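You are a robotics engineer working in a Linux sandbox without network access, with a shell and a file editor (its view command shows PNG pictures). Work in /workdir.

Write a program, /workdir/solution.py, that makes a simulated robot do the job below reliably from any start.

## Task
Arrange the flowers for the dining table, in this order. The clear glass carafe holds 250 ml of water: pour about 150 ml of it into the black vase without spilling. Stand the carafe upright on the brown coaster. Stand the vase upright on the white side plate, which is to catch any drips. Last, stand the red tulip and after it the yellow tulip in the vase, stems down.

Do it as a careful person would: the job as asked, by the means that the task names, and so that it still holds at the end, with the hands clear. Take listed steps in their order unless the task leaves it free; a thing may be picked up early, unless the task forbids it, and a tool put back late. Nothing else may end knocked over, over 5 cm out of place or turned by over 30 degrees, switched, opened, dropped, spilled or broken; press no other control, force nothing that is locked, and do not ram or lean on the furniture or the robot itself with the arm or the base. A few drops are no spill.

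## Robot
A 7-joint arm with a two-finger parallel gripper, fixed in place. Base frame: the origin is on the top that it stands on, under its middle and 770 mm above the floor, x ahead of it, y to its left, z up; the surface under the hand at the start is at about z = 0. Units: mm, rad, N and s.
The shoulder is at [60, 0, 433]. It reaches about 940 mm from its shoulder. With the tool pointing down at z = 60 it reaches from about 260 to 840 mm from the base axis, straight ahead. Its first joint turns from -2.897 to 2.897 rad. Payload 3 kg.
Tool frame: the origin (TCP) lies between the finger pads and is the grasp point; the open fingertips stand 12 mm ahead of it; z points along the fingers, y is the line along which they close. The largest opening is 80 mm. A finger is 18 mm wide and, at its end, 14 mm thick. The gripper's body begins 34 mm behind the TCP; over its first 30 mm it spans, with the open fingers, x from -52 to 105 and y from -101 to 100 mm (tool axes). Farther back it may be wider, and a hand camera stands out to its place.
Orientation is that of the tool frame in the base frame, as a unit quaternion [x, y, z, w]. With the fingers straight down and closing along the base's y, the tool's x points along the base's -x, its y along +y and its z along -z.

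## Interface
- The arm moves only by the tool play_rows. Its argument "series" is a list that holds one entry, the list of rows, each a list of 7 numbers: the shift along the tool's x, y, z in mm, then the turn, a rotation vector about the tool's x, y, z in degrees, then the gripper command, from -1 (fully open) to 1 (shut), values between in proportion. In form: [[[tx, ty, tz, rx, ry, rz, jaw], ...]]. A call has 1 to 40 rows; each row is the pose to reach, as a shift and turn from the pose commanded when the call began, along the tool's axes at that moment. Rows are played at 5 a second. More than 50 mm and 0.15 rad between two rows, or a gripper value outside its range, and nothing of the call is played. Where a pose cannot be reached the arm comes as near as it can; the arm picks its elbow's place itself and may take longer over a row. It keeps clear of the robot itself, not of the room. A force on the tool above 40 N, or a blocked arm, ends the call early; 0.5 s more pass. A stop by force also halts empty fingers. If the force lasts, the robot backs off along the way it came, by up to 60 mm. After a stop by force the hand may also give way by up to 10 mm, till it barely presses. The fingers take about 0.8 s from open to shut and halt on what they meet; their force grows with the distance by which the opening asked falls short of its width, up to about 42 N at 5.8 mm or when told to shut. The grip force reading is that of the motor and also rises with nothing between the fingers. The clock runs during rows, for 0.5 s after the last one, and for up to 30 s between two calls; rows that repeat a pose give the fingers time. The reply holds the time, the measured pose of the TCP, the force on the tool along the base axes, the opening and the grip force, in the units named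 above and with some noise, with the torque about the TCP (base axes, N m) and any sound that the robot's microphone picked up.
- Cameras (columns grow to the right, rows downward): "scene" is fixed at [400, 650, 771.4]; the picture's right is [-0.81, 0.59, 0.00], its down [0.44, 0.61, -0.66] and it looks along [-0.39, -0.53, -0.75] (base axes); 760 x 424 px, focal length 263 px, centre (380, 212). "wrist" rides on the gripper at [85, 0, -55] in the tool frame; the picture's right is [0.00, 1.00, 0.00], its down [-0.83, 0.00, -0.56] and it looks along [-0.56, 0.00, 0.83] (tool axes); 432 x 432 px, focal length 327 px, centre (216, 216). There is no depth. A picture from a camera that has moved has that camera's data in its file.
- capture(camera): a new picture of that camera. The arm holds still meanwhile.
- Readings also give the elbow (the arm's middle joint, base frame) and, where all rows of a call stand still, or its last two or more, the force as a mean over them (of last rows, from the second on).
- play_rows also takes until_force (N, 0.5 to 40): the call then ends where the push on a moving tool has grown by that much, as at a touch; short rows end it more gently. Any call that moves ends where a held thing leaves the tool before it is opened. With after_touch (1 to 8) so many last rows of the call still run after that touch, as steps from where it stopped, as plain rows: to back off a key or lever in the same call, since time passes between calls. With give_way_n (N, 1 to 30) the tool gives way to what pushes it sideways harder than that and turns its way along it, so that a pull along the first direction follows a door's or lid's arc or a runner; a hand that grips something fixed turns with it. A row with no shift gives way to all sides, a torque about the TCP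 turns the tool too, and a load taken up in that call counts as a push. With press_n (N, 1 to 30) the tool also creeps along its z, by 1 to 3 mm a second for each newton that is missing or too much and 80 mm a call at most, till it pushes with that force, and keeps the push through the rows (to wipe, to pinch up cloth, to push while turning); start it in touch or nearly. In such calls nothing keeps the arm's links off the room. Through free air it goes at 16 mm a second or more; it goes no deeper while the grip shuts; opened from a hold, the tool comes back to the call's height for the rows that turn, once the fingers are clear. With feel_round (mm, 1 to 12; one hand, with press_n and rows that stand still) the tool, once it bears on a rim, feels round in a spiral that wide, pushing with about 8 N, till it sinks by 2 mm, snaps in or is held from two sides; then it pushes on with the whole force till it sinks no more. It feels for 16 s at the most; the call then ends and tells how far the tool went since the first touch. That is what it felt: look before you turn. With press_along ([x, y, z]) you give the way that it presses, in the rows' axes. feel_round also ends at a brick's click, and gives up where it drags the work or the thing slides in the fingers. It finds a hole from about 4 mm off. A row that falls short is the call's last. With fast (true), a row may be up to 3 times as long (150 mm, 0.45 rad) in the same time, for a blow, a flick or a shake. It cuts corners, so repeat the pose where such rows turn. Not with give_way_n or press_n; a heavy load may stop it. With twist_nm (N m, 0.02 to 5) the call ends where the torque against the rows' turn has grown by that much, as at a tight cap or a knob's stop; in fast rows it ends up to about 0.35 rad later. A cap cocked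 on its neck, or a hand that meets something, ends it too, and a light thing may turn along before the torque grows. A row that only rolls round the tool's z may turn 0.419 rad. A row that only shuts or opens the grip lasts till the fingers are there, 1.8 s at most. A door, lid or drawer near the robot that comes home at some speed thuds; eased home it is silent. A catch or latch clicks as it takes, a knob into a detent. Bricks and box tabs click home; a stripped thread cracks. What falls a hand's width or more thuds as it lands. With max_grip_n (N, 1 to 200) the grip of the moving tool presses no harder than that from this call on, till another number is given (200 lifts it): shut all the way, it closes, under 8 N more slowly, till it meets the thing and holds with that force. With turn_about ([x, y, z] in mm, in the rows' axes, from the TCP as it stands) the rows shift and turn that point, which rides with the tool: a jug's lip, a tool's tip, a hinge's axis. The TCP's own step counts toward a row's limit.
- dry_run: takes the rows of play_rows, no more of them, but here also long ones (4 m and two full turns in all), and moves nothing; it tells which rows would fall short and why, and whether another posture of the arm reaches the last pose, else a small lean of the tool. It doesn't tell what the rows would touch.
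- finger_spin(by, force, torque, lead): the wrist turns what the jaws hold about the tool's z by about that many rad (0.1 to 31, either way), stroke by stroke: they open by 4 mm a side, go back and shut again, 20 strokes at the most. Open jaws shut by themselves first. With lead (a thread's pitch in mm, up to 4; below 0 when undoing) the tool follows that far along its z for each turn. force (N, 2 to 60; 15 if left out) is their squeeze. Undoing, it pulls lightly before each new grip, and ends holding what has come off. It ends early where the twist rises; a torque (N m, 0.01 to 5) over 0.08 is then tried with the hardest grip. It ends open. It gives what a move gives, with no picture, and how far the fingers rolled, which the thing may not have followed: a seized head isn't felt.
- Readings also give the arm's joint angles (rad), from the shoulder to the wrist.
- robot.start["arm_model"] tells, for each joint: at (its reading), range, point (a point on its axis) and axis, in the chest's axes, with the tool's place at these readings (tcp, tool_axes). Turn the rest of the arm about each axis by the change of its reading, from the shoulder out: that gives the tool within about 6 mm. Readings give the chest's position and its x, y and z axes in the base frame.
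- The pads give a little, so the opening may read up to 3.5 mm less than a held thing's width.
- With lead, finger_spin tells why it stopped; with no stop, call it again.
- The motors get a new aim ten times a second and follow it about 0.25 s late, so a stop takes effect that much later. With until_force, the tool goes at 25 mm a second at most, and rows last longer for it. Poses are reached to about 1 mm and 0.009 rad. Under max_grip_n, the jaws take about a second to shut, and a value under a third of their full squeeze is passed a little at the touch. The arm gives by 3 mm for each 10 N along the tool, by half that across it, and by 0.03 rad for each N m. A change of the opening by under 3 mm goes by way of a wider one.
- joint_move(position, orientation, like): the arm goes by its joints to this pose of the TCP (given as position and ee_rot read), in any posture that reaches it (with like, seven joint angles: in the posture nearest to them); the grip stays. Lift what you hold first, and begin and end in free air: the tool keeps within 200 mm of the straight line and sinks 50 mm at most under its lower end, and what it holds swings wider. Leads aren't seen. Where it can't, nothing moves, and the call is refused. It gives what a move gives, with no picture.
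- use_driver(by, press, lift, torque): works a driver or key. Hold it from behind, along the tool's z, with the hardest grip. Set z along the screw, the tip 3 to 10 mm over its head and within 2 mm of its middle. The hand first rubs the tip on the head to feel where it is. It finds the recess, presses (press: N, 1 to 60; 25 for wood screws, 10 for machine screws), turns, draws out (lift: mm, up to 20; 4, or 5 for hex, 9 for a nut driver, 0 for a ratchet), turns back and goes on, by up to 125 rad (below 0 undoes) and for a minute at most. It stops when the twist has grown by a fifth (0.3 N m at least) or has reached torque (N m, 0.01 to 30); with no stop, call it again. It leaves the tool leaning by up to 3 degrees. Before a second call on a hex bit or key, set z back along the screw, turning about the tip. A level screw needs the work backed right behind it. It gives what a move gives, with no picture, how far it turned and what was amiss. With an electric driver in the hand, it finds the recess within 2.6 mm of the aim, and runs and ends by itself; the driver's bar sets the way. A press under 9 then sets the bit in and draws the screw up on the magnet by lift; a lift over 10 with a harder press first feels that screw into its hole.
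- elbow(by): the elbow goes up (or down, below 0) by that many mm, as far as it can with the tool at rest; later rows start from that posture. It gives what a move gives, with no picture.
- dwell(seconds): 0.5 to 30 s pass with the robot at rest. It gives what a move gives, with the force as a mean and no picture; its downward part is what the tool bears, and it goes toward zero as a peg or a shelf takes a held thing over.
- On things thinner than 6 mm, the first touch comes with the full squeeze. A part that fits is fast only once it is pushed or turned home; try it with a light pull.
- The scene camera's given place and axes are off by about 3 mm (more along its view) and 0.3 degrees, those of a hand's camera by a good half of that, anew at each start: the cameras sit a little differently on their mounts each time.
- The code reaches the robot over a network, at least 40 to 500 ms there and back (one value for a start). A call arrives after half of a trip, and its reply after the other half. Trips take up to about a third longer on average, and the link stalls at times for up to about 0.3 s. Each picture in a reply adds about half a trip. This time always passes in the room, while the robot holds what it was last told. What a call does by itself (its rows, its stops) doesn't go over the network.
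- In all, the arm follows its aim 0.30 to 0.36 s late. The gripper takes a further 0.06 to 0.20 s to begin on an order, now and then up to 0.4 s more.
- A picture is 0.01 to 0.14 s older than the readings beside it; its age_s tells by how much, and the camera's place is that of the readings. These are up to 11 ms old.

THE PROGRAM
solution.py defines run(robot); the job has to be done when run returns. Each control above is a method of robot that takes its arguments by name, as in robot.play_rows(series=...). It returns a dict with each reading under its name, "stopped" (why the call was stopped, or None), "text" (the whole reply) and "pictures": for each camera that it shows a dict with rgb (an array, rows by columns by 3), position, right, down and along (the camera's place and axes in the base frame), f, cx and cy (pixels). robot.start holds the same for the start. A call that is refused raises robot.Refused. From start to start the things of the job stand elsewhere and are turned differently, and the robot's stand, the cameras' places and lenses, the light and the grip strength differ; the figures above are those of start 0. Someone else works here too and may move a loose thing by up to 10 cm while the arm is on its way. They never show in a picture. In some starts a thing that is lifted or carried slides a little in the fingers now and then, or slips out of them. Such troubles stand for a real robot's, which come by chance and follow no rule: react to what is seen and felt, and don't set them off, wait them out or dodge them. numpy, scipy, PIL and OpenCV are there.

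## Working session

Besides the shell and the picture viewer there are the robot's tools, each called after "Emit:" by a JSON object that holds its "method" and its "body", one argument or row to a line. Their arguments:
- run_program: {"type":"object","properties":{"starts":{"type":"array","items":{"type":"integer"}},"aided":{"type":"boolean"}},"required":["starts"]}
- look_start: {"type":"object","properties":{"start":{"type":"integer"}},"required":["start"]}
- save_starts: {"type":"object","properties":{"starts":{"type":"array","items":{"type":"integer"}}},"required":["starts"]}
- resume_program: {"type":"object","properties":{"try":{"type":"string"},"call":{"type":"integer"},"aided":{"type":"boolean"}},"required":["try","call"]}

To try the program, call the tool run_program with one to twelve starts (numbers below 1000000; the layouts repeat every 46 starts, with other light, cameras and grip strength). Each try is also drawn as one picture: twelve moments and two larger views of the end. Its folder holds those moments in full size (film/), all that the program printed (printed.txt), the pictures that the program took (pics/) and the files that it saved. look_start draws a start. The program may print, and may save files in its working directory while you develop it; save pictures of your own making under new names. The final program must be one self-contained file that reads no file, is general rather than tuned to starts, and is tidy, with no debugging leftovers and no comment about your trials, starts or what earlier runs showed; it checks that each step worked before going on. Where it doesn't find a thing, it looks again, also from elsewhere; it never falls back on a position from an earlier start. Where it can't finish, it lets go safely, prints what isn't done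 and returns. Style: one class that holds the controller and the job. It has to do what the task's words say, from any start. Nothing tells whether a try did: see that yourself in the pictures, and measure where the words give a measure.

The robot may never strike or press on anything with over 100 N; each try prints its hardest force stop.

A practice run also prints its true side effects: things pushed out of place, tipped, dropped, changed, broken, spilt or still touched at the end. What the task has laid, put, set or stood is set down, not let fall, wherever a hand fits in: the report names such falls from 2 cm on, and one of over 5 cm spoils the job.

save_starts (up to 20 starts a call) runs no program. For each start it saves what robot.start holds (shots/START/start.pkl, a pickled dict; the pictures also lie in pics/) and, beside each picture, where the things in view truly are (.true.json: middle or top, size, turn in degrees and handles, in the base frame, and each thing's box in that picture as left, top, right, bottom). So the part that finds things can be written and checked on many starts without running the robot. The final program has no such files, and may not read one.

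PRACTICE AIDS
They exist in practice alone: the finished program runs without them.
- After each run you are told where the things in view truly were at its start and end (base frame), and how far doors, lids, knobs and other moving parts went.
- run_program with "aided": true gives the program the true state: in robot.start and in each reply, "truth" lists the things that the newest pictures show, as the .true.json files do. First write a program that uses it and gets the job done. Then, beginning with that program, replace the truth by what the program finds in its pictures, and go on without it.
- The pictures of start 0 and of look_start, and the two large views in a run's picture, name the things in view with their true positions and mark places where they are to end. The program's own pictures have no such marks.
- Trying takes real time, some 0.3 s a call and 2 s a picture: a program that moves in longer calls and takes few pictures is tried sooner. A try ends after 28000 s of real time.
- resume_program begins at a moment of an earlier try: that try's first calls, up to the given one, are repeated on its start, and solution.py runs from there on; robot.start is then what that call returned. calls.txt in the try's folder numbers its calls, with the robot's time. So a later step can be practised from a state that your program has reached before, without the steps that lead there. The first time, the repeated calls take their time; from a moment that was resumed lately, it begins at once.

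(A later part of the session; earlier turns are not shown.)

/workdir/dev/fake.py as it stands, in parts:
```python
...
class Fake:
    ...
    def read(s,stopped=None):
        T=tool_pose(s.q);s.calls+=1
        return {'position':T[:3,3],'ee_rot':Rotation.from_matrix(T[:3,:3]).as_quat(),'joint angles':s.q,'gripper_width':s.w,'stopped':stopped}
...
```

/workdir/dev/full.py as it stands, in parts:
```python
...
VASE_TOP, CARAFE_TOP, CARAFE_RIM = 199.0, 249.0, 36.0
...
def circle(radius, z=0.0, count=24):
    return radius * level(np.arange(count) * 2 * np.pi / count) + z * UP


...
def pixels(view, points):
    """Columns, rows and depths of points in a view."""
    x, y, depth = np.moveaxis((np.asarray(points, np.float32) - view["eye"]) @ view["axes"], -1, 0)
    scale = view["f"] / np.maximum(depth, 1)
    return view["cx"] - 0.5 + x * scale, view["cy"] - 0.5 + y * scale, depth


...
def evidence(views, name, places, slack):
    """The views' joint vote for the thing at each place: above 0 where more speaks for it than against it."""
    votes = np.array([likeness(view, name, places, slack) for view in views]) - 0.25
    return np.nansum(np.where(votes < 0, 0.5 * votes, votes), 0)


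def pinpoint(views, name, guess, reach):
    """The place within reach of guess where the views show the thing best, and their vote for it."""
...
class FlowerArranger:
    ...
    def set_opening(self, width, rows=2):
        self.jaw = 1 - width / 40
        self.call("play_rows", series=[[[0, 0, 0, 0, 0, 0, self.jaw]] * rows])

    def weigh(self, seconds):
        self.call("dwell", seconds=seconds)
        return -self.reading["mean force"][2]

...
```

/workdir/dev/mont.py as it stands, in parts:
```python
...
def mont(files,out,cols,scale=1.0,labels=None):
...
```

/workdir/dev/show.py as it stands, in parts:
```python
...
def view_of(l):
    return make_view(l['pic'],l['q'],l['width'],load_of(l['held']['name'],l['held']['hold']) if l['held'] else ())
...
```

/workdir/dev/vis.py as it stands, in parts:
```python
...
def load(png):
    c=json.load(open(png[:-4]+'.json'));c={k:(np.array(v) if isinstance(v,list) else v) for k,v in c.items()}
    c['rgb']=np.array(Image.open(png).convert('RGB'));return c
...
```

```bash
cd /workdir && cat dev/trace.py dev/build.py dev/sub.py dev/show.py; ls runs; ls runs/010_start1 | head; sed -n 1,140p runs/010_start1/printed.txt | cut -c1-170
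```

```text
def run(robot):
    import pickle,sys,traceback,time
    np.set_printoptions(precision=1,suppress=True,linewidth=250)
    log=[];state={'n':0,'truth':{}}
    def chain():
        f=sys._getframe(2);out=[]
        while f and f.f_code.co_name!='run':
            if f.f_code.co_name not in('call','<lambda>','<listcomp>','look'):out.append(f.f_code.co_name)
            f=f.f_back
        return '/'.join(out[::-1][-3:])
    def brief(tr):
        out='';k=0;seen=set()
        for t in tr or []:
            n=t['name'];c=t.get('centre',t.get('top'))
            if c is None or (n,tuple(c)) in seen:continue
            seen.add((n,tuple(c)))
            if n=='tulip':k+=1;n+=str(k)
            elif any(m==n for m,cc in seen if cc!=tuple(c)):continue
            v=(*c,t.get('tilt',0))
            if state['truth'].get(n)!=v:out+=f" {n}({c[0]:.0f},{c[1]:.0f},{c[2]:.0f} t{t.get('tilt',0)})"
            state['truth'][n]=v
        return out
    class Proxy:
        Refused=robot.Refused;start=robot.start
        def __getattr__(s,name):
            def f(**k):
                r=getattr(robot,name)(**k);state['n']+=1;c=chain()
                if name=='capture':
                    log.append(dict(n=state['n'],tag=c,cam=k['camera'],pic=r['pictures'][k['camera']],q=job.joints,width=job.reading['gripper_width'],truth=r.get('truth'),held=dict(job.held) if job.held else None,places=dict(job.places),headings=dict(job.headings),tool=job.tool))
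                    print(f"#{state['n']} PIC{len(log)-1} {k['camera']} {c}"+brief(r.get('truth')))
                else:
                    print(f"#{state['n']} t{r['clock']:.0f} {c} p{np.array(r['position'])} F{np.array(r.get('mean force',r['force']))} M{np.array(r['moment'])*100} w{r['gripper_width']}",(r['stopped'] or '')[:110],*[l for l in r['text'].splitlines() if 'sound' in l or 'heard' in l],brief(r.get('truth')))
                return r
            return f
    job=FlowerArranger(Proxy())
    loc=job.locate
    def locate(views,name,reach=130):
        ok=loc(views,name,reach);print('  LOC',name,ok,job.places[name],f'{np.degrees(job.headings.get(name,0)):.0f}');return ok
    job.locate=locate
    try:job.run()
    except Exception:traceback.print_exc(file=sys.stdout)
    for l in log:l['pic']={k:v for k,v in l['pic'].items()}
    pickle.dump(log,open('log.pkl','wb'))
import sys
parts=['head','p_geom','p_vision','p_ways','p_init','p_motion','p_job']
src=''.join(open(f'/workdir/dev/{p}.py').read() for p in parts)
open('/workdir/dev/full.py','w').write(src)
if len(sys.argv)>1:
    if sys.argv[1]!='final':
        for extra in sys.argv[1:]: src+='\n'+open(f'/workdir/dev/{extra}.py').read()
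    open('/workdir/solution.py','w').write(src)
def sub(f,*pairs):
    f='/workdir/dev/'+f+'.py';s=open(f).read()
    for a,b in pairs:
        if isinstance(a,tuple):
            i=s.index(a[0]);k=s.index(a[1],i+1) if a[1] else len(s);s=s[:i]+b+s[k:]
            continue
        assert s.count(a)==1,(s.count(a),a)
        s=s.replace(a,b)
    open(f,'w').write(s)
import sys,pickle;sys.path.insert(0,'dev')
from full import *;from mont import mont
def view_of(l):
    return make_view(l['pic'],l['q'],l['width'],load_of(l['held']['name'],l['held']['hold']) if l['held'] else ())
if __name__=='__main__':
    L=pickle.load(open(f'runs/{sys.argv[1]}/log.pkl','rb'));ims=[];labs=[]
    for k in map(int,sys.argv[4:]):
        l=L[k];v=view_of(l);im=l['pic']['rgb'].copy()
        cs,_=cv2.findContours(np.uint8(v['hidden']),cv2.RETR_LIST,cv2.CHAIN_APPROX_NONE);cv2.drawContours(im,cs,-1,(0,128,255),1)
        ims.append(im);labs.append(f"{k} {l['tag']}")
    mont(ims,'dev/m.png',int(sys.argv[2]),float(sys.argv[3]),labs)
003_start0
004_start0
005_start0
006_start5
007_start5
008_start14
008_start4
009_start1
009_start10
009_start12
009_start14
009_start15
009_start16
009_start20
009_start24
009_start3
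009_start30
009_start33
009_start6
010_start1
calls.txt
film
film.png
log.pkl
pics
printed.txt
solution.py
#1 t2 survey/travel p[131.  455.3 607.2] F[-0.3  0.2 -0.4] M[1. 5. 1.] w80.0   carafe(524,348,125 t0) vase(288,292,100 t0) coaster(345,495,3 t0) side plate(47,309,6 t0) t
#2 t4 survey/travel p[126.  382.  715.2] F[ 0.1 -0.2 -0.5] M[-2. -1. -1.] w80.0  
#3 PIC0 wrist survey
#4 PIC1 scene survey
#5 t6 survey/travel p[356.4 249.1 715.1] F[ 0.2 -0.1  0.5] M[2. 2. 1.] w80.0  
#6 PIC2 wrist survey
#7 t8 survey/travel p[447.1   0.1 714.7] F[-0.1  0.  -0.2] M[-3.  0. -1.] w80.0  
#8 PIC3 wrist survey
#9 t10 survey/travel p[ 355.8 -249.7  715.8] F[ 0.1 -0.3 -0.3] M[-5. -1.  0.] w80.0  
#10 PIC4 wrist survey
#11 t12 survey/travel p[ 125.5 -381.8  715.2] F[ 0.   1.  -0.8] M[-2.  1.  2.] w80.0  
#12 PIC5 wrist survey
#13 PIC6 scene survey
  LOC vase True [287.6 290.9   0. ] 0
  LOC plate True [ 46.4 307.6   0. ] 0
  LOC coaster True [343.7 493.7   0. ] 0
  LOC carafe True [523.5 347.4   0. ] 0
  LOC red tulip True [652.4  73.1   0. ] 355
  LOC yellow tulip True [651.4 -36.8   0. ] 355
#14 t17 look_at/go_to_best/travel p[ 353.9 -360.3  715. ] F[ 0.3 -0.1 -0.1] M[ 2.  1. -2.] w80.0  
#15 t19 look_at/go_to_best/travel p[ 562.4 -196.2  713.2] F[ 0.   1.1 -0.6] M[1. 1. 0.] w80.0  
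#16 t21 look_at/go_to_best/travel p[644.6  80.1 567.8] F[-0.2 -0.3  0.9] M[-3.  1.  0.] w80.0  
#17 t22 look_at/go_to_best/travel p[538.8 360.1 418.4] F[-0.3 -0.6  0.3] M[ 1. -2. -2.] w80.0  
#18 PIC7 wrist water_vase/find/look_at
  LOC carafe True [523.1 347.4   0. ] 0
#19 t24 look_at/go_to_best/travel p[389.1 512.3 310.5] F[-0.4 -0.6  0. ] M[0. 0. 1.] w80.0  
#20 PIC8 wrist water_vase/find/look_at
  LOC coaster True [344.9 494.6   0. ] 0
#21 t26 look_at/go_to_best/travel p[325.5 338.8 371.4] F[-0.9 -1.  -0.5] M[ 5.  1. -1.] w80.0  
#22 PIC9 wrist water_vase/find/look_at
  LOC vase True [287.4 290.9   0. ] 0
#23 t32 pick_up/go_to_best/travel p[584.2 241.3 315.3] F[-0.2 -0.5  0.1] M[ 0.  3. -2.] w80.0  
#24 t33 water_vase/pick_up/set_opening p[584.  241.8 315. ] F[0.  0.2 0.3] M[ 1.  1. -2.] w80.0  
#25 PIC10 scene water_vase/pick_up/watch
#26 PIC11 wrist water_vase/pick_up
  LOC carafe True [515.1 367.4   0. ] 0
#27 t37 pick_up/go_to_best/travel p[576.3 261.5 314.7] F[0.1 0.  1. ] M[ 0.  1. -2.] w80.0  
#28 t38 water_vase/pick_up/set_opening p[576.3 261.3 314.7] F[-0.1 -0.  -0.1] M[ 1. -4.  1.] w80.0  
#29 PIC12 scene water_vase/pick_up/watch
#30 PIC13 wrist water_vase/pick_up
  LOC carafe True [523.1 348.9   0. ] 0
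#31 t41 pick_up/reach_in/play p[564.5 272.7 196. ] F[-0.5 -0.1  0.1] M[ 1.  3. -4.] w80.0  
#32 t42 reach_in/settle/play p[568.2 273.6 195. ] F[-0.3 -0.3  0.4] M[ 0. -1. -3.] w80.0  
#33 t43 reach_in/settle/play p[567.1 273.8 194.8] F[0.  0.1 0. ] M[0. 1. 3.] w80.0  
#34 PIC14 wrist water_vase/pick_up/reach_in
#35 t49 pick_up/reach_in/play p[522.8 348.4 194.4] F[-0.1  0.5  0.4] M[ 3.  1. -3.] w80.0  
#36 t50 water_vase/pick_up/set_opening p[523.4 348.8 194.8] F[0.8 0.5 0.1] M[-5.  4.  2.] w55.9  
#37 t52 water_vase/pick_up/play p[523.6 348.  219.8] F[ 0.   0.  -7.6] M[ 2. -1. -1.] w55.9   carafe(524,347,150 t0)
#38 t53 pick_up/balance/weigh p[523.5 348.  219.6] F[ 0.1  0.1 -7.7] M[ 0. -4.  1.] w55.9  
#39 t54 pick_up/balance/weigh p[523.5 348.  219.6] F[ 0.1  0.1 -7.6] M[ 0. -1.  7.] w55.9  
#40 t55 pick_up/balance/weigh p[523.5 348.  219.6] F[-0.1  0.1 -7.4] M[-1. -1.  1.] w55.9  
#41 t56 pick_up/balance/weigh p[523.5 348.  219.6] F[-0.1  0.  -7.5] M[ 4.  3. -2.] w55.9  
#42 t57 pick_up/balance/weigh p[523.5 348.  219.6] F[-0.1  0.  -7.7] M[ 0.  4. -2.] w55.9  
#43 t58 pick_up/balance/weigh p[523.5 348.  219.6] F[-0.3  0.  -7.5] M[ 2. -1.  1.] w55.9  
#44 t60 balance/settle/play p[525.6 342.5 219.6] F[ 0.   0.5 -6.5] M[-2. -1.  1.] w55.9   carafe(526,343,150 t1)
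#45 PIC15 scene pour/carry/watch
#46 t64 pour/carry/play p[364.1 444.3 288.8] F[ 0.1  0.3 -8. ] M[ 0. -1.  0.] w55.9   carafe(363,445,219 t2)
#47 PIC16 scene pour/carry/watch
#48 t65 pour/balance/weigh p[364.2 444.4 288.4] F[ 0.1  0.1 -7.5] M[-2. -1. -4.] w55.9   carafe(364,445,219 t2)
#49 t66 pour/balance/weigh p[364.2 444.4 288.5] F[-0.1  0.1 -7.3] M[-1.  3.  1.] w55.9  
#50 t67 pour/balance/weigh p[364.2 444.4 288.5] F[ 0.1  0.2 -7.5] M[-3.  1.  0.] w55.8  
#51 t68 pour/balance/weigh p[364.2 444.4 288.5] F[ 0.1 -0.2 -7.7] M[-3. -4. -3.] w55.8  
#52 t70 pour/balance/weigh p[364.2 444.4 288.5] F[-0.2  0.  -7.4] M[ 0. -2.  3.] w55.8  
#53 t71 pour/balance/weigh p[364.2 444.4 288.5] F[-0.1  0.1 -7.6] M[-2. -2.  3.] w55.8  
#54 t72 balance/settle/play p[365.  446.3 288.7] F[ 0.4 -0.2 -7.3] M[ 1. -2.  2.] w55.8   carafe(364,446,219 t1)
#55 t77 pour/tip_to/play p[338.9 385.2 287.8] F[ 0.9  0.3 -7.3] M[-75.  31.   3.] w55.8   carafe(364,448,272 t77)
#56 t98 water_vase/pour/weigh p[338.9 385.2 287.8] F[-0.1  0.  -7.6] M[-78.  29.   0.] w55.8  
#57 t100 pour/tip_to/play p[325.3 352.6 287.1] F[-0.1  0.1 -8.2] M[-73.  32.   1.] w55.8   carafe(351,417,282 t85)
#58 t102 pour/tip_to/play p[325.5 350.8 287.6] F[-0.9  0.4 -7.3] M[-75.  31.   0.] w55.8   carafe(352,416,285 t88)
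#59 t105 water_vase/pour/weigh p[325.5 350.8 287.6] F[-0.1 -0.  -7.6] M[-76.  30.   4.] w55.8  
#60 t109 pour/weigh_out/weigh p[325.5 350.8 287.6] F[ 0.  -0.  -7.7] M[-75.  35.  -2.] w55.8  
tilt 88.58095216370174 -15.290519877675878
#61 t110 pour/tip_to/play p[325.  350.  288.7] F[ 0.  -0.6 -6.5] M[-75.  27.  -4.] w55.8   carafe(351,415,288 t89)
#62 t114 water_vase/pour/weigh p[325.1 349.9 288.4] F[-0.2 -0.  -7.5] M[-73.  29.   1.] w55.8   carafe(351,415,288 t90)
#63 t118 pour/weigh_out/weigh p[325.  349.9 288.4] F[-0.  -0.1 -7.3] M[-73.  27.   2.] w55.8  
tilt 90.53764614123442 29.56167176350663
#64 t119 pour/tip_to/play p[324.  349.  288.3] F[ 0.7 -0.7 -6.9] M[-71.  28.   0.] w55.8   carafe(350,414,290 t91)
#65 t123 water_vase/pour/weigh p[324.  349.  288.3] F[-0.   0.1 -7. ] M[-65.  26.  -3.] w55.8  
#66 t126 pour/weigh_out/weigh p[323.9 349.  288.3] F[ 0.1 -0.  -6.8] M[-66.  26.  -1.] w55.8  
tilt 92.44551024411818 74.41386340468905
#67 t128 pour/tip_to/play p[323.9 347.3 288.4] F[-0.4  0.  -6.7] M[-61.  25.  -1.] w55.8   carafe(350,413,292 t93)
#68 t132 water_vase/pour/weigh p[323.9 347.3 288.3] F[ 0.   0.1 -6.6] M[-65.  26.   0.] w55.8  
#69 t135 pour/weigh_out/weigh p[323.9 347.3 288.3] F[-0.1 -0.  -6.5] M[-63.  27.   2.] w55.8  
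tilt 94.0633100780763 113.14984709480117
#70 t137 pour/tip_to/play p[323.7 347.5 287.2] F[-0.9  0.1 -6.5] M[-64.  22.  -3.] w55.8   carafe(349,412,291 t93)
#71 t140 water_vase/pour/weigh p[323.8 347.4 287.2] F[-0.   0.  -6.1] M[-59.  22.   0.] w55.8   carafe(350,412,291 t93)
#72 t149 pour/weigh_out/weigh p[323.8 347.4 287.2] F[-0.  -0.  -6.2] M[-61.  26.  -2.] w55.8  
tilt 94.42332014843625 137.61467889908255
#73 t150 pour/tip_to/play p[323.8 345.5 287.9] F[-0.1 -0.4 -6.8] M[-60.  26.   0.] w55.8   carafe(350,410,293 t94)
#74 t154 water_vase/pour/weigh p[323.8 345.5 287.8] F[-0.1  0.1 -6.4] M[-63.  22.  -1.] w55.7  
#75 t162 pour/weigh_out/weigh p[323.8 345.5 287.9] F[ 0.   0.  -6.2] M[-57.  25.  -1.] w55.7  
tilt 94.87531525412422 138.63404689092758
#76 t164 pour/tip_to/play p[323.1 346.3 287.8] F[ 0.4  0.4 -6.5] M[-64.  25.  -1.] w55.7   carafe(349,411,293 t94)
#77 t167 water_vase/pour/weigh p[323.1 346.2 287.8] F[ 0.1 -0.1 -6. ] M[-58.  22.  -1.] w55.7  
#78 t176 pour/weigh_out/weigh p[323.1 346.3 287.8] F[ 0.1  0.  -6. ] M[-62.  25.  -4.] w55.7  
tilt 95.39184779984427 156.98267074413866
#79 t178 pour/tip_to/play p[340.1 383.3 287.9] F[-0.3 -0.2 -5.4] M[-62.  25.   5.] w55.7   carafe(366,447,273 t77)
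#80 t199 pour/weigh_out/weigh p[340.1 383.3 287.7] F[ 0. -0. -6.] M[-59.  25.  -4.] w55.7   carafe(366,447,272 t77)
#81 t204 pour/tip_to/play p[362.9 443.9 288. ] F[-0.1 -0.5 -6.1] M[ 0. -3. -2.] w55.1   carafe(363,444,218 t1)
poured 163 ml
#82 PIC17 scene stand_on/carry/watch
#83 t206 stand_on/carry/play p[346.6 494.7 231.2] F[-0.1  0.3 -5.2] M[ 2. -4.  2.] w55.4   carafe(345,494,161 t2)
#84 PIC18 scene stand_on/carry/watch
#85 t208 stand_on/balance/weigh p[346.6 494.6 231.1] F[ 0.  -0.1 -6.1] M[ 2. -4.  0.] w55.4  
#86 t209 stand_on/balance/weigh p[346.6 494.6 231.1] F[-0.1 -0.3 -5.9] M[ 1. -3. -2.] w55.4  
#87 t210 stand_on/balance/weigh p[346.6 494.6 231.1] F[-0.1 -0.1 -5.7] M[ 1.  0. -1.] w55.4  
#88 t211 stand_on/balance/weigh p[346.6 494.6 231.1] F[-0.2 -0.  -5.9] M[0. 0. 2.] w55.4  
#89 t212 stand_on/balance/weigh p[346.6 494.6 231.1] F[-0.2  0.  -6.1] M[ 1. -2. -1.] w55.4  
#90 t213 stand_on/balance/weigh p[346.6 494.6 231.1] F[ 0.1  0.1 -6. ] M[0. 2. 0.] w55.4  
#91 t214 balance/settle/play p[346.  490.5 231. ] F[ 0.1  0.  -5.3] M[-1. -3.  3.] w55.4   carafe(345,492,160 t2)
#92 t216 stand_on/settle/play p[347.5 492.3 229.8] F[ 0.2  0.2 -5.9] M[ 1. -5.  2.] w55.4   carafe(346,494,159 t2)
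#93 t217 stand_on/settle/play p[346.9 494.5 231.9] F[-0.8  0.1 -5.9] M[0. 0. 3.] w55.4   carafe(346,496,161 t2)
#94 t218 stand_on/lower/play p[346.4 494.8 211.4] F[-0.2 -0.3 -5.9] M[-1. -2.  0.] w55.4   carafe(345,496,141 t2)
#95 t221 stand_on/lower/play p[345.6 494.1 203. ] F[-0.6 -0.3 -4.9] M[ 2. -6. -3.] w55.4 stopped in row 8: the force on the tool changed by as much as was asked; the comm
#96 t222 stand_on/hand_over_weight/weigh p[345.6 494.1 203. ] F[-0.1 -0.  -4.5] M[-4. -6.  2.] w55.4  
#97 t223 stand_on/hand_over_weight/play p[345.6 494.2 202.8] F[ 0.1 -0.4 -1.3] M[-7. -9.  1.] w55.4  
#98 t224 stand_on/hand_over_weight/weigh p[345.6 494.1 202.7] F[-0.3  0.3 -1. ] M[-10. -10.   3.] w55.4  
#99 t226 stand_on/hand_over_weight/play p[346.  493.9 202.6] F[-0.7  0.8  2.4] M[ -9. -10.   2.] w55.4   carafe(345,495,132 t2)
#100 t227 stand_on/hand_over_weight/weigh p[346.1 493.8 202.6] F[-0.9  0.4  2.6] M[-10. -13.  -2.] w55.4   coaster(346,495,3 t0)
#101 t230 stand_on/withdraw/set_opening p[346.2 493.4 202.9] F[-0.1 -0.2 -0.8] M[0. 1. 1.] w80.2   carafe(337,483,131 t0)
#102 t233 stand_on/withdraw/play p[443.1 454.  245.6] F[ 0.6 -0.6  0.1] M[ 0. -4. -3.] w80.2  
#103 t235 look_at/go_to_best/travel p[395.2 466.  417.3] F[0.  0.3 0. ] M[ 3. -2. -1.] w80.2  
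#104 PIC19 wrist stand_on/find/look_at
  LOC carafe True [336.2 483.7   6. ] 0
#105 t238 look_at/go_to_best/travel p[ 83.5 343.  344.8] F[-0.7 -0.4  1.1] M[ 0.  0. -1.] w80.2   potted succulent(-253,279,112 t0)
#106 PIC20 wrist move_to_mat/find/look_at
  LOC plate True [ 46.2 309.2   0. ] 0
#107 t242 pick_up/go_to_best/travel p[262.4 334.2 275.4] F[ 0.4  0.3 -0.2] M[-1.  2. -1.] w80.2  
#108 t243 move_to_mat/pick_up/set_opening p[262.4 334.1 275.3] F[0.  0.2 0.1] M[ 1. -1.  2.] w39.9  
#109 PIC21 scene move_to_mat/pick_up/watch
#110 PIC22 wrist move_to_mat/pick_up
  LOC vase True [287.7 291.5   0. ] 0
#111 t245 pick_up/reach_in/play p[262.5 335.  225.8] F[-0.1  0.3  0.1] M[2. 3. 3.] w39.9  
#112 t248 pick_up/reach_in/play p[268.4 325.2 186.5] F[ 0.1  0.7 -0.2] M[4. 1. 1.] w39.9  
#113 t250 move_to_mat/pick_up/set_opening p[268.2 325.4 186.4] F[-0.5  0.7  0. ] M[33. 24.  6.] w8.5  
#114 t252 move_to_mat/pick_up/play p[268.2 326.9 212.7] F[ 0.5 -0.3 -9.3] M[34. 16.  1.] w7.7   vase(289,290,127 t2)
#115 t252 pick_up/balance/weigh p[268.4 326.4 212.1] F[ 0.2  0.1 -9.6] M[38. 22.  0.] w7.7   vase(290,290,127 t2)
#116 t254 pick_up/balance/weigh p[268.4 326.4 212.1] F[-0.2 -0.  -9.6] M[38. 20. -3.] w7.7  
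#117 t255 pick_up/balance/weigh p[268.4 326.4 212.1] F[ 0.3 -0.3 -9.6] M[35. 25. -2.] w7.7  
#118 t256 pick_up/balance/weigh p[268.4 326.4 212.1] F[ 0.  -0.1 -9.8] M[34. 17. -2.] w7.7  
```

```bash
cd /workdir && cat > dev/t1.py <<'E'
import sys,pickle;sys.path.insert(0,'dev')
from show import *
L=pickle.load(open('runs/010_start1/log.pkl','rb'))
ims=[]
true=np.array([523.6,347.6,0])
for k in (7,11,13,14):
    l=L[k];v=view_of(l);im=l['pic']['rgb'].copy()
    p,vote=pinpoint([v],'carafe',true,130)
    print(k,p.round(1),round(vote,2),'at true',evidence([v],'carafe',true[None],8).round(2),evidence([v],'carafe',true[None],3.5).round(2))
    for pl,c in((true,(0,255,0)),(p,(255,0,0))):
        u,w,_=pixels(v,pl+circle(CARAFE_RIM,CARAFE_TOP,16))
        for a,b in zip(u,w):cv2.circle(im,(int(round(a)),int(round(b))),1,c,-1)
    ims.append(im)
mont(ims,'dev/m.png',2,1.3,['7','11','13','14'])
E
python3 dev/t1.py; sed -n 141,200p runs/010_start1/printed.txt | cut -c1-150 | head -48
```

```text
7 [523.1 347.6   0. ] 0.9 at true [0.9] [0.96]
11 [523.6 351.6   0. ] 0.42 at true [0.41] [0.48]
13 [523.5 348.7   0. ] 0.51 at true [0.51] [0.5]
14 [521.9 351.2   0. ] 0.45 at true [0.45] [0.15]
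#119 t257 pick_up/balance/weigh p[268.4 326.4 212.1] F[-0.1  0.1 -9.7] M[35. 20.  4.] w7.7  
#120 t258 pick_up/balance/weigh p[268.4 326.4 212.1] F[ 0.1  0.1 -9.7] M[35. 18. -1.] w7.7  
#121 t259 balance/settle/play p[269.6 322.3 213.3] F[-0.1 -0.8 -9.2] M[31. 21.  3.] w7.7   vase(290,287,127 t1)
#122 PIC23 scene stand_on/carry/watch
#123 t263 stand_on/carry/play p[ 45.8 347.8 223.5] F[ 0.5 -0.3 -9. ] M[42.  6. -6.] w7.7   vase(46,308,137 t1)
#124 PIC24 scene stand_on/carry/watch side plate(47,309,10 t0)
#125 t264 stand_on/balance/weigh p[ 45.8 347.6 223.5] F[ 0.  -0.2 -9.5] M[38.  2.  1.] w7.7  
#126 t265 stand_on/balance/weigh p[ 45.8 347.6 223.5] F[-0.   0.1 -9.7] M[37. -1.  0.] w7.7  
#127 t266 stand_on/balance/weigh p[ 45.8 347.6 223.5] F[-0.2 -0.1 -9.4] M[37. -1.  0.] w7.7  
#128 t267 stand_on/balance/weigh p[ 45.8 347.6 223.5] F[-0.1  0.1 -9.6] M[39. -1.  0.] w7.7  
#129 t268 stand_on/balance/weigh p[ 45.8 347.6 223.5] F[ 0.2  0.2 -9.8] M[39. -3.  4.] w7.7  
#130 t269 stand_on/balance/weigh p[ 45.8 347.6 223.5] F[-0.1 -0.3 -9.6] M[37. -1. -1.] w7.7  
#131 t271 balance/settle/play p[ 45.1 348.3 223.6] F[-0.1  0.1 -9.7] M[34.  0. -2.] w7.7  
#132 t272 stand_on/settle/play p[ 45.8 348.9 223. ] F[ 0.  -0.1 -9.6] M[40.  0.  2.] w7.7   vase(47,308,136 t1)
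#133 t274 stand_on/lower/play p[ 44.8 350.  202.3] F[-0.5 -0.3 -9.4] M[36.  6. -1.] w7.7   vase(46,310,116 t1)
#134 t276 stand_on/lower/play p[ 45.9 348.7 193.6] F[-0.5  0.4 -9.4] M[36.  0. -5.] w7.7 stopped in row 8: the force on the tool changed by as much as
#135 t277 stand_on/hand_over_weight/weigh p[ 45.9 348.9 193.8] F[ 0.   0.2 -9.5] M[41.  3.  1.] w7.7  
#136 t278 stand_on/hand_over_weight/play p[ 46.5 349.4 193.3] F[ 0.2 -0.3 -4. ] M[24. 16. -2.] w7.7   vase(47,309,107 t1)
#137 t280 stand_on/hand_over_weight/weigh p[ 46.6 349.4 193.3] F[-0.5 -0.8 -3.2] M[25. 16.  1.] w7.7  
#138 t281 stand_on/hand_over_weight/play p[ 46.2 349.2 193.4] F[ 0.4  0.3 -3.8] M[32. 11. -1.] w7.7  
#139 t282 stand_on/hand_over_weight/weigh p[ 46.1 349.2 193.4] F[ 0.2 -0.1 -3.1] M[27.  9. -1.] w7.7  
#140 t284 stand_on/hand_over_weight/play p[ 46.3 349.8 193.3] F[-0.7 -1.1  4. ] M[20. 15.  1.] w7.7  
#141 t285 stand_on/hand_over_weight/weigh p[ 46.3 349.8 193.3] F[ 0.7 -0.9  3.3] M[25. 16.  5.] w7.7  
#142 t287 stand_on/withdraw/set_opening p[ 46.2 349.3 193.3] F[-0.2 -0.2 -1.2] M[ 1. -1. -2.] w40.0   vase(48,307,106 t0)
#143 t290 stand_on/withdraw/play p[ 44.5 358.8 287.6] F[-0.5  0.1 -0.3] M[-2.  0.  1.] w40.0  
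#144 t291 look_at/go_to_best/travel p[ 84.2 333.6 382. ] F[-0.3  0.  -0.1] M[ 2. -1.  4.] w40.0  
#145 PIC25 wrist stand_on/find/look_at side plate(47,309,6 t0)
  LOC vase True [ 47.3 305.9   6. ] 0
#146 t295 pick_up/go_to_best/travel p[307.8 344.8 326.4] F[0.1 0.3 0.5] M[ 2. -4.  4.] w40.0  
#147 t298 pick_up/go_to_best/travel p[516.3 249.4 259.6] F[-0.3  0.6 -0.3] M[-3. -4. -2.] w40.0  
#148 t300 pick_up/go_to_best/travel p[656.1  72.9 177.7] F[ 1.1  0.3 -0.1] M[ 3.  2. -1.] w40.0  
#149 t302 put_in_vase/pick_up/set_opening p[656.1  73.  177.7] F[ 0.  -0.2  0.2] M[-1. -2.  0.] w25.2  
#150 PIC26 scene put_in_vase/pick_up/watch
#151 PIC27 wrist put_in_vase/pick_up
  LOC red tulip True [650.   72.7   0. ] 355
#152 t304 pick_up/reach_in/play p[630.2  74.9  60.7] F[-0.2 -0.8 -0.3] M[4. 0. 0.] w25.2  
#153 t308 pick_up/reach_in/play p[632.7  73.1  14.2] F[ 0.2  0.4 -0.1] M[ 3. -2.  2.] w25.2  
#154 t309 put_in_vase/pick_up/set_opening p[632.7  73.1  14.3] F[ 0.3  0.1 -0.1] M[1. 3. 0.] w6.0   tulip1(531,88,8 t88)
#155 t311 put_in_vase/pick_up/play p[632.2  73.   40.5] F[-0.6 -1.  -0.2] M[-1.  2.  0.] w6.0   tulip1(530,88,34 t88)
#156 PIC28 wrist put_in_vase tulip1(530,88,35 t88)
#157 t314 put_in_vase/go_to_best/travel p[464.  285.5 264. ] F[-0.4  0.3 -0.3] M[4. 3. 1.] w6.0   tulip1(367,321,266 t94)
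#158 t316 put_in_vase/go_to_best/travel p[199.2 260.1 535.8] F[-0.6 -0.4 -0.4] M[0. 3. 0.] w6.0   tulip1(126,293,470 t54)
#159 t318 put_in_vase/go_to_best/travel p[ 43.2 313.1 521. ] F[0.7 0.2 0.1] M[ 1. -3.  3.] w6.0   tulip1(49,315,417 t0)
#160 PIC29 wrist put_in_vase
#161 PIC30 scene put_in_vase/watch
#162 t324 put_in_vase/play p[ 45.9 310.4 408.1] F[-0.2 -0.4  0. ] M[ 0. -1. -2.] w6.0   tulip1(52,314,305 t1) side plate(47,309,10 t0)
#163 t329 put_in_vase/play p[ 68.9 268.  307.7] F[-0.9 -0.2 -0.5] M[1. 1. 1.] w6.0   tulip1(64,288,206 t12)
#164 t330 put_in_vase/lower/play p[ 69.5 269.2 303.4] F[ 0.3 -0.5  0.6] M[ 0. -2. -2.] w6.0   tulip1(65,289,202 t12)
```

View /workdir/dev/m.png

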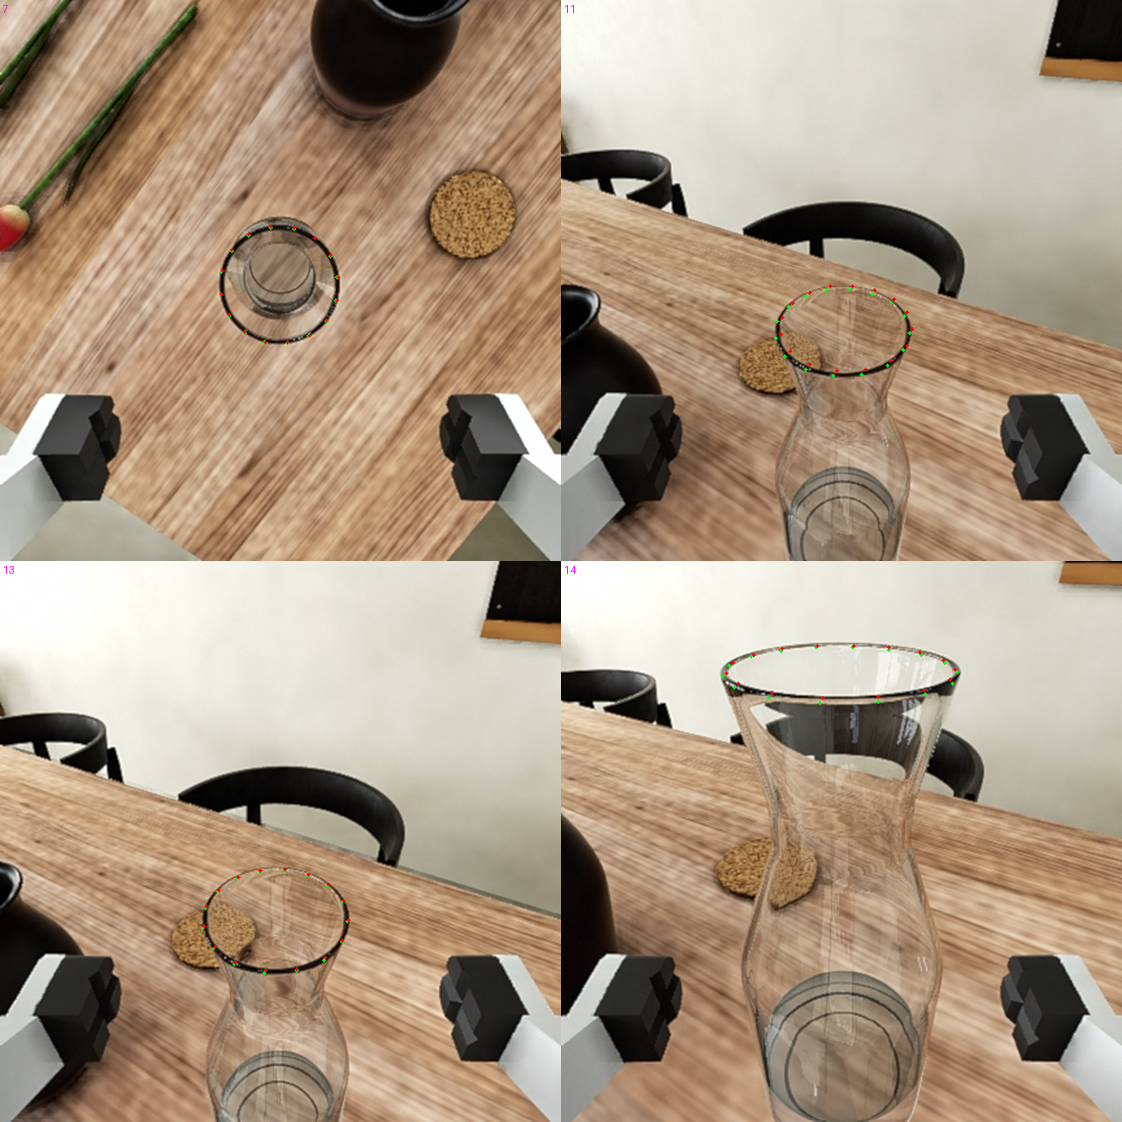

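```bash
cd /workdir && python3 - <<'E'
s=open('dev/trace.py').read()
s=s.replace("def run(robot):\n    import pickle,sys,traceback,time","def traced(robot,body):\n    import pickle,sys,traceback,time,copy")
s=s.replace("log=[];state=","log=[];snaps={};state=")
s=s.replace("f.f_code.co_name!='run'","f.f_code.co_name not in('run','traced')")
s=s.replace("                r=getattr(robot,name)(**k);","                snaps[state['n']]={a:(b if a in('table','votes') else copy.deepcopy(b)) for a,b in job.__dict__.items() if a not in('robot','reading','locate')}\n                r=getattr(robot,name)(**k);")
s=s.replace("try:job.run()","try:body(job)")
s+="    pickle.dump(snaps,open('snaps.pkl','wb'))\ndef run(robot):traced(robot,lambda job:job.run())\n"
open('dev/trace.py','w').write(s)
E
cat > dev/x.py <<'E'
def body(j):
    j.jaw=1.0
    w=j.reading['gripper_width']
    for d in (4,8,14,80-w):
        j.set_opening(w+d,3); j.weigh(1)
def run(robot):traced(robot,body)
E
python3 dev/build.py trace x
```

```text
(no output)
```

Emit:
{"method": "resume_program", "body": {
  "try": "010_start1",
  "call": 100,
  "aided": true
}}

```text
start 1: the program ran to its end; ended at 240 s after 8 calls; force stops 0; side effects: none; picture: runs/011_start1/film.png
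truly, at the start (base frame, mm): carafe middle [524.0, 348.0, 125.0], turned 5.0 degrees; vase middle [288.0, 292.0, 100.0], turned -114.0 degrees; coaster middle [345.0, 495.0, 3.0], turned 44.0 degrees; side plate top [47.0, 309.0, 6.0], turned -135.0 degrees; tulip middle [531.0, 90.0, 8.0], turned -90.0 degrees; tulip middle [531.0, -21.0, 9.0], turned -90.0 degrees
truly, at the end (base frame, mm): carafe middle [341.0, 492.0, 131.0], turned 50.0 degrees; vase middle [288.0, 292.0, 100.0], turned -114.0 degrees; coaster middle [346.0, 495.0, 3.0], turned 44.0 degrees; side plate top [47.0, 309.0, 6.0], turned -135.0 degrees; tulip middle [531.0, 90.0, 8.0], turned -90.0 degrees; tulip middle [531.0, -21.0, 9.0], turned -90.0 degrees; side plate middle [47.0, 309.0, 10.0], turned -135.0 degrees
#1 t229 body/set_opening p[346.1 493.4 202.9] F[-0.5 -0.5 -1.7] M[-2. -1.  0.] w59.3   carafe(342,492,131 t0) vase(288,292,100 t0) coaster(346,495,3 t0) side plate(47,309,6 t0) tulip1(531,90,8 t88) tulip2(531,-21,9 t88)
#2 t231 body/weigh p[346.1 493.4 202.7] F[-0.5 -1.  -0.6] M[1. 0. 1.] w59.3   carafe(342,493,131 t0)
#3 t232 body/set_opening p[346.2 493.4 202.7] F[ 0.1 -0.  -0. ] M[ 0.  2. -1.] w63.5   carafe(341,492,131 t0)
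#4 t234 body/weigh p[346.2 493.4 202.7] F[ 0.   0.2 -0.1] M[3. 1. 1.] w63.5  
#5 t235 body/set_opening p[346.2 493.4 202.7] F[-0.1 -0.2  0. ] M[-1.  0.  0.] w69.3  
#6 t237 body/weigh p[346.2 493.4 202.7] F[ 0.  -0.  -0.1] M[-5.  2.  5.] w69.3  
#7 t238 body/set_opening p[346.2 493.4 202.6] F[-0.1 -0.1 -0.3] M[-1.  0.  1.] w80.2  
#8 t240 body/weigh p[346.2 493.4 202.6] F[0.1 0.1 0.1] M[-1.  1.  1.] w80.2
```

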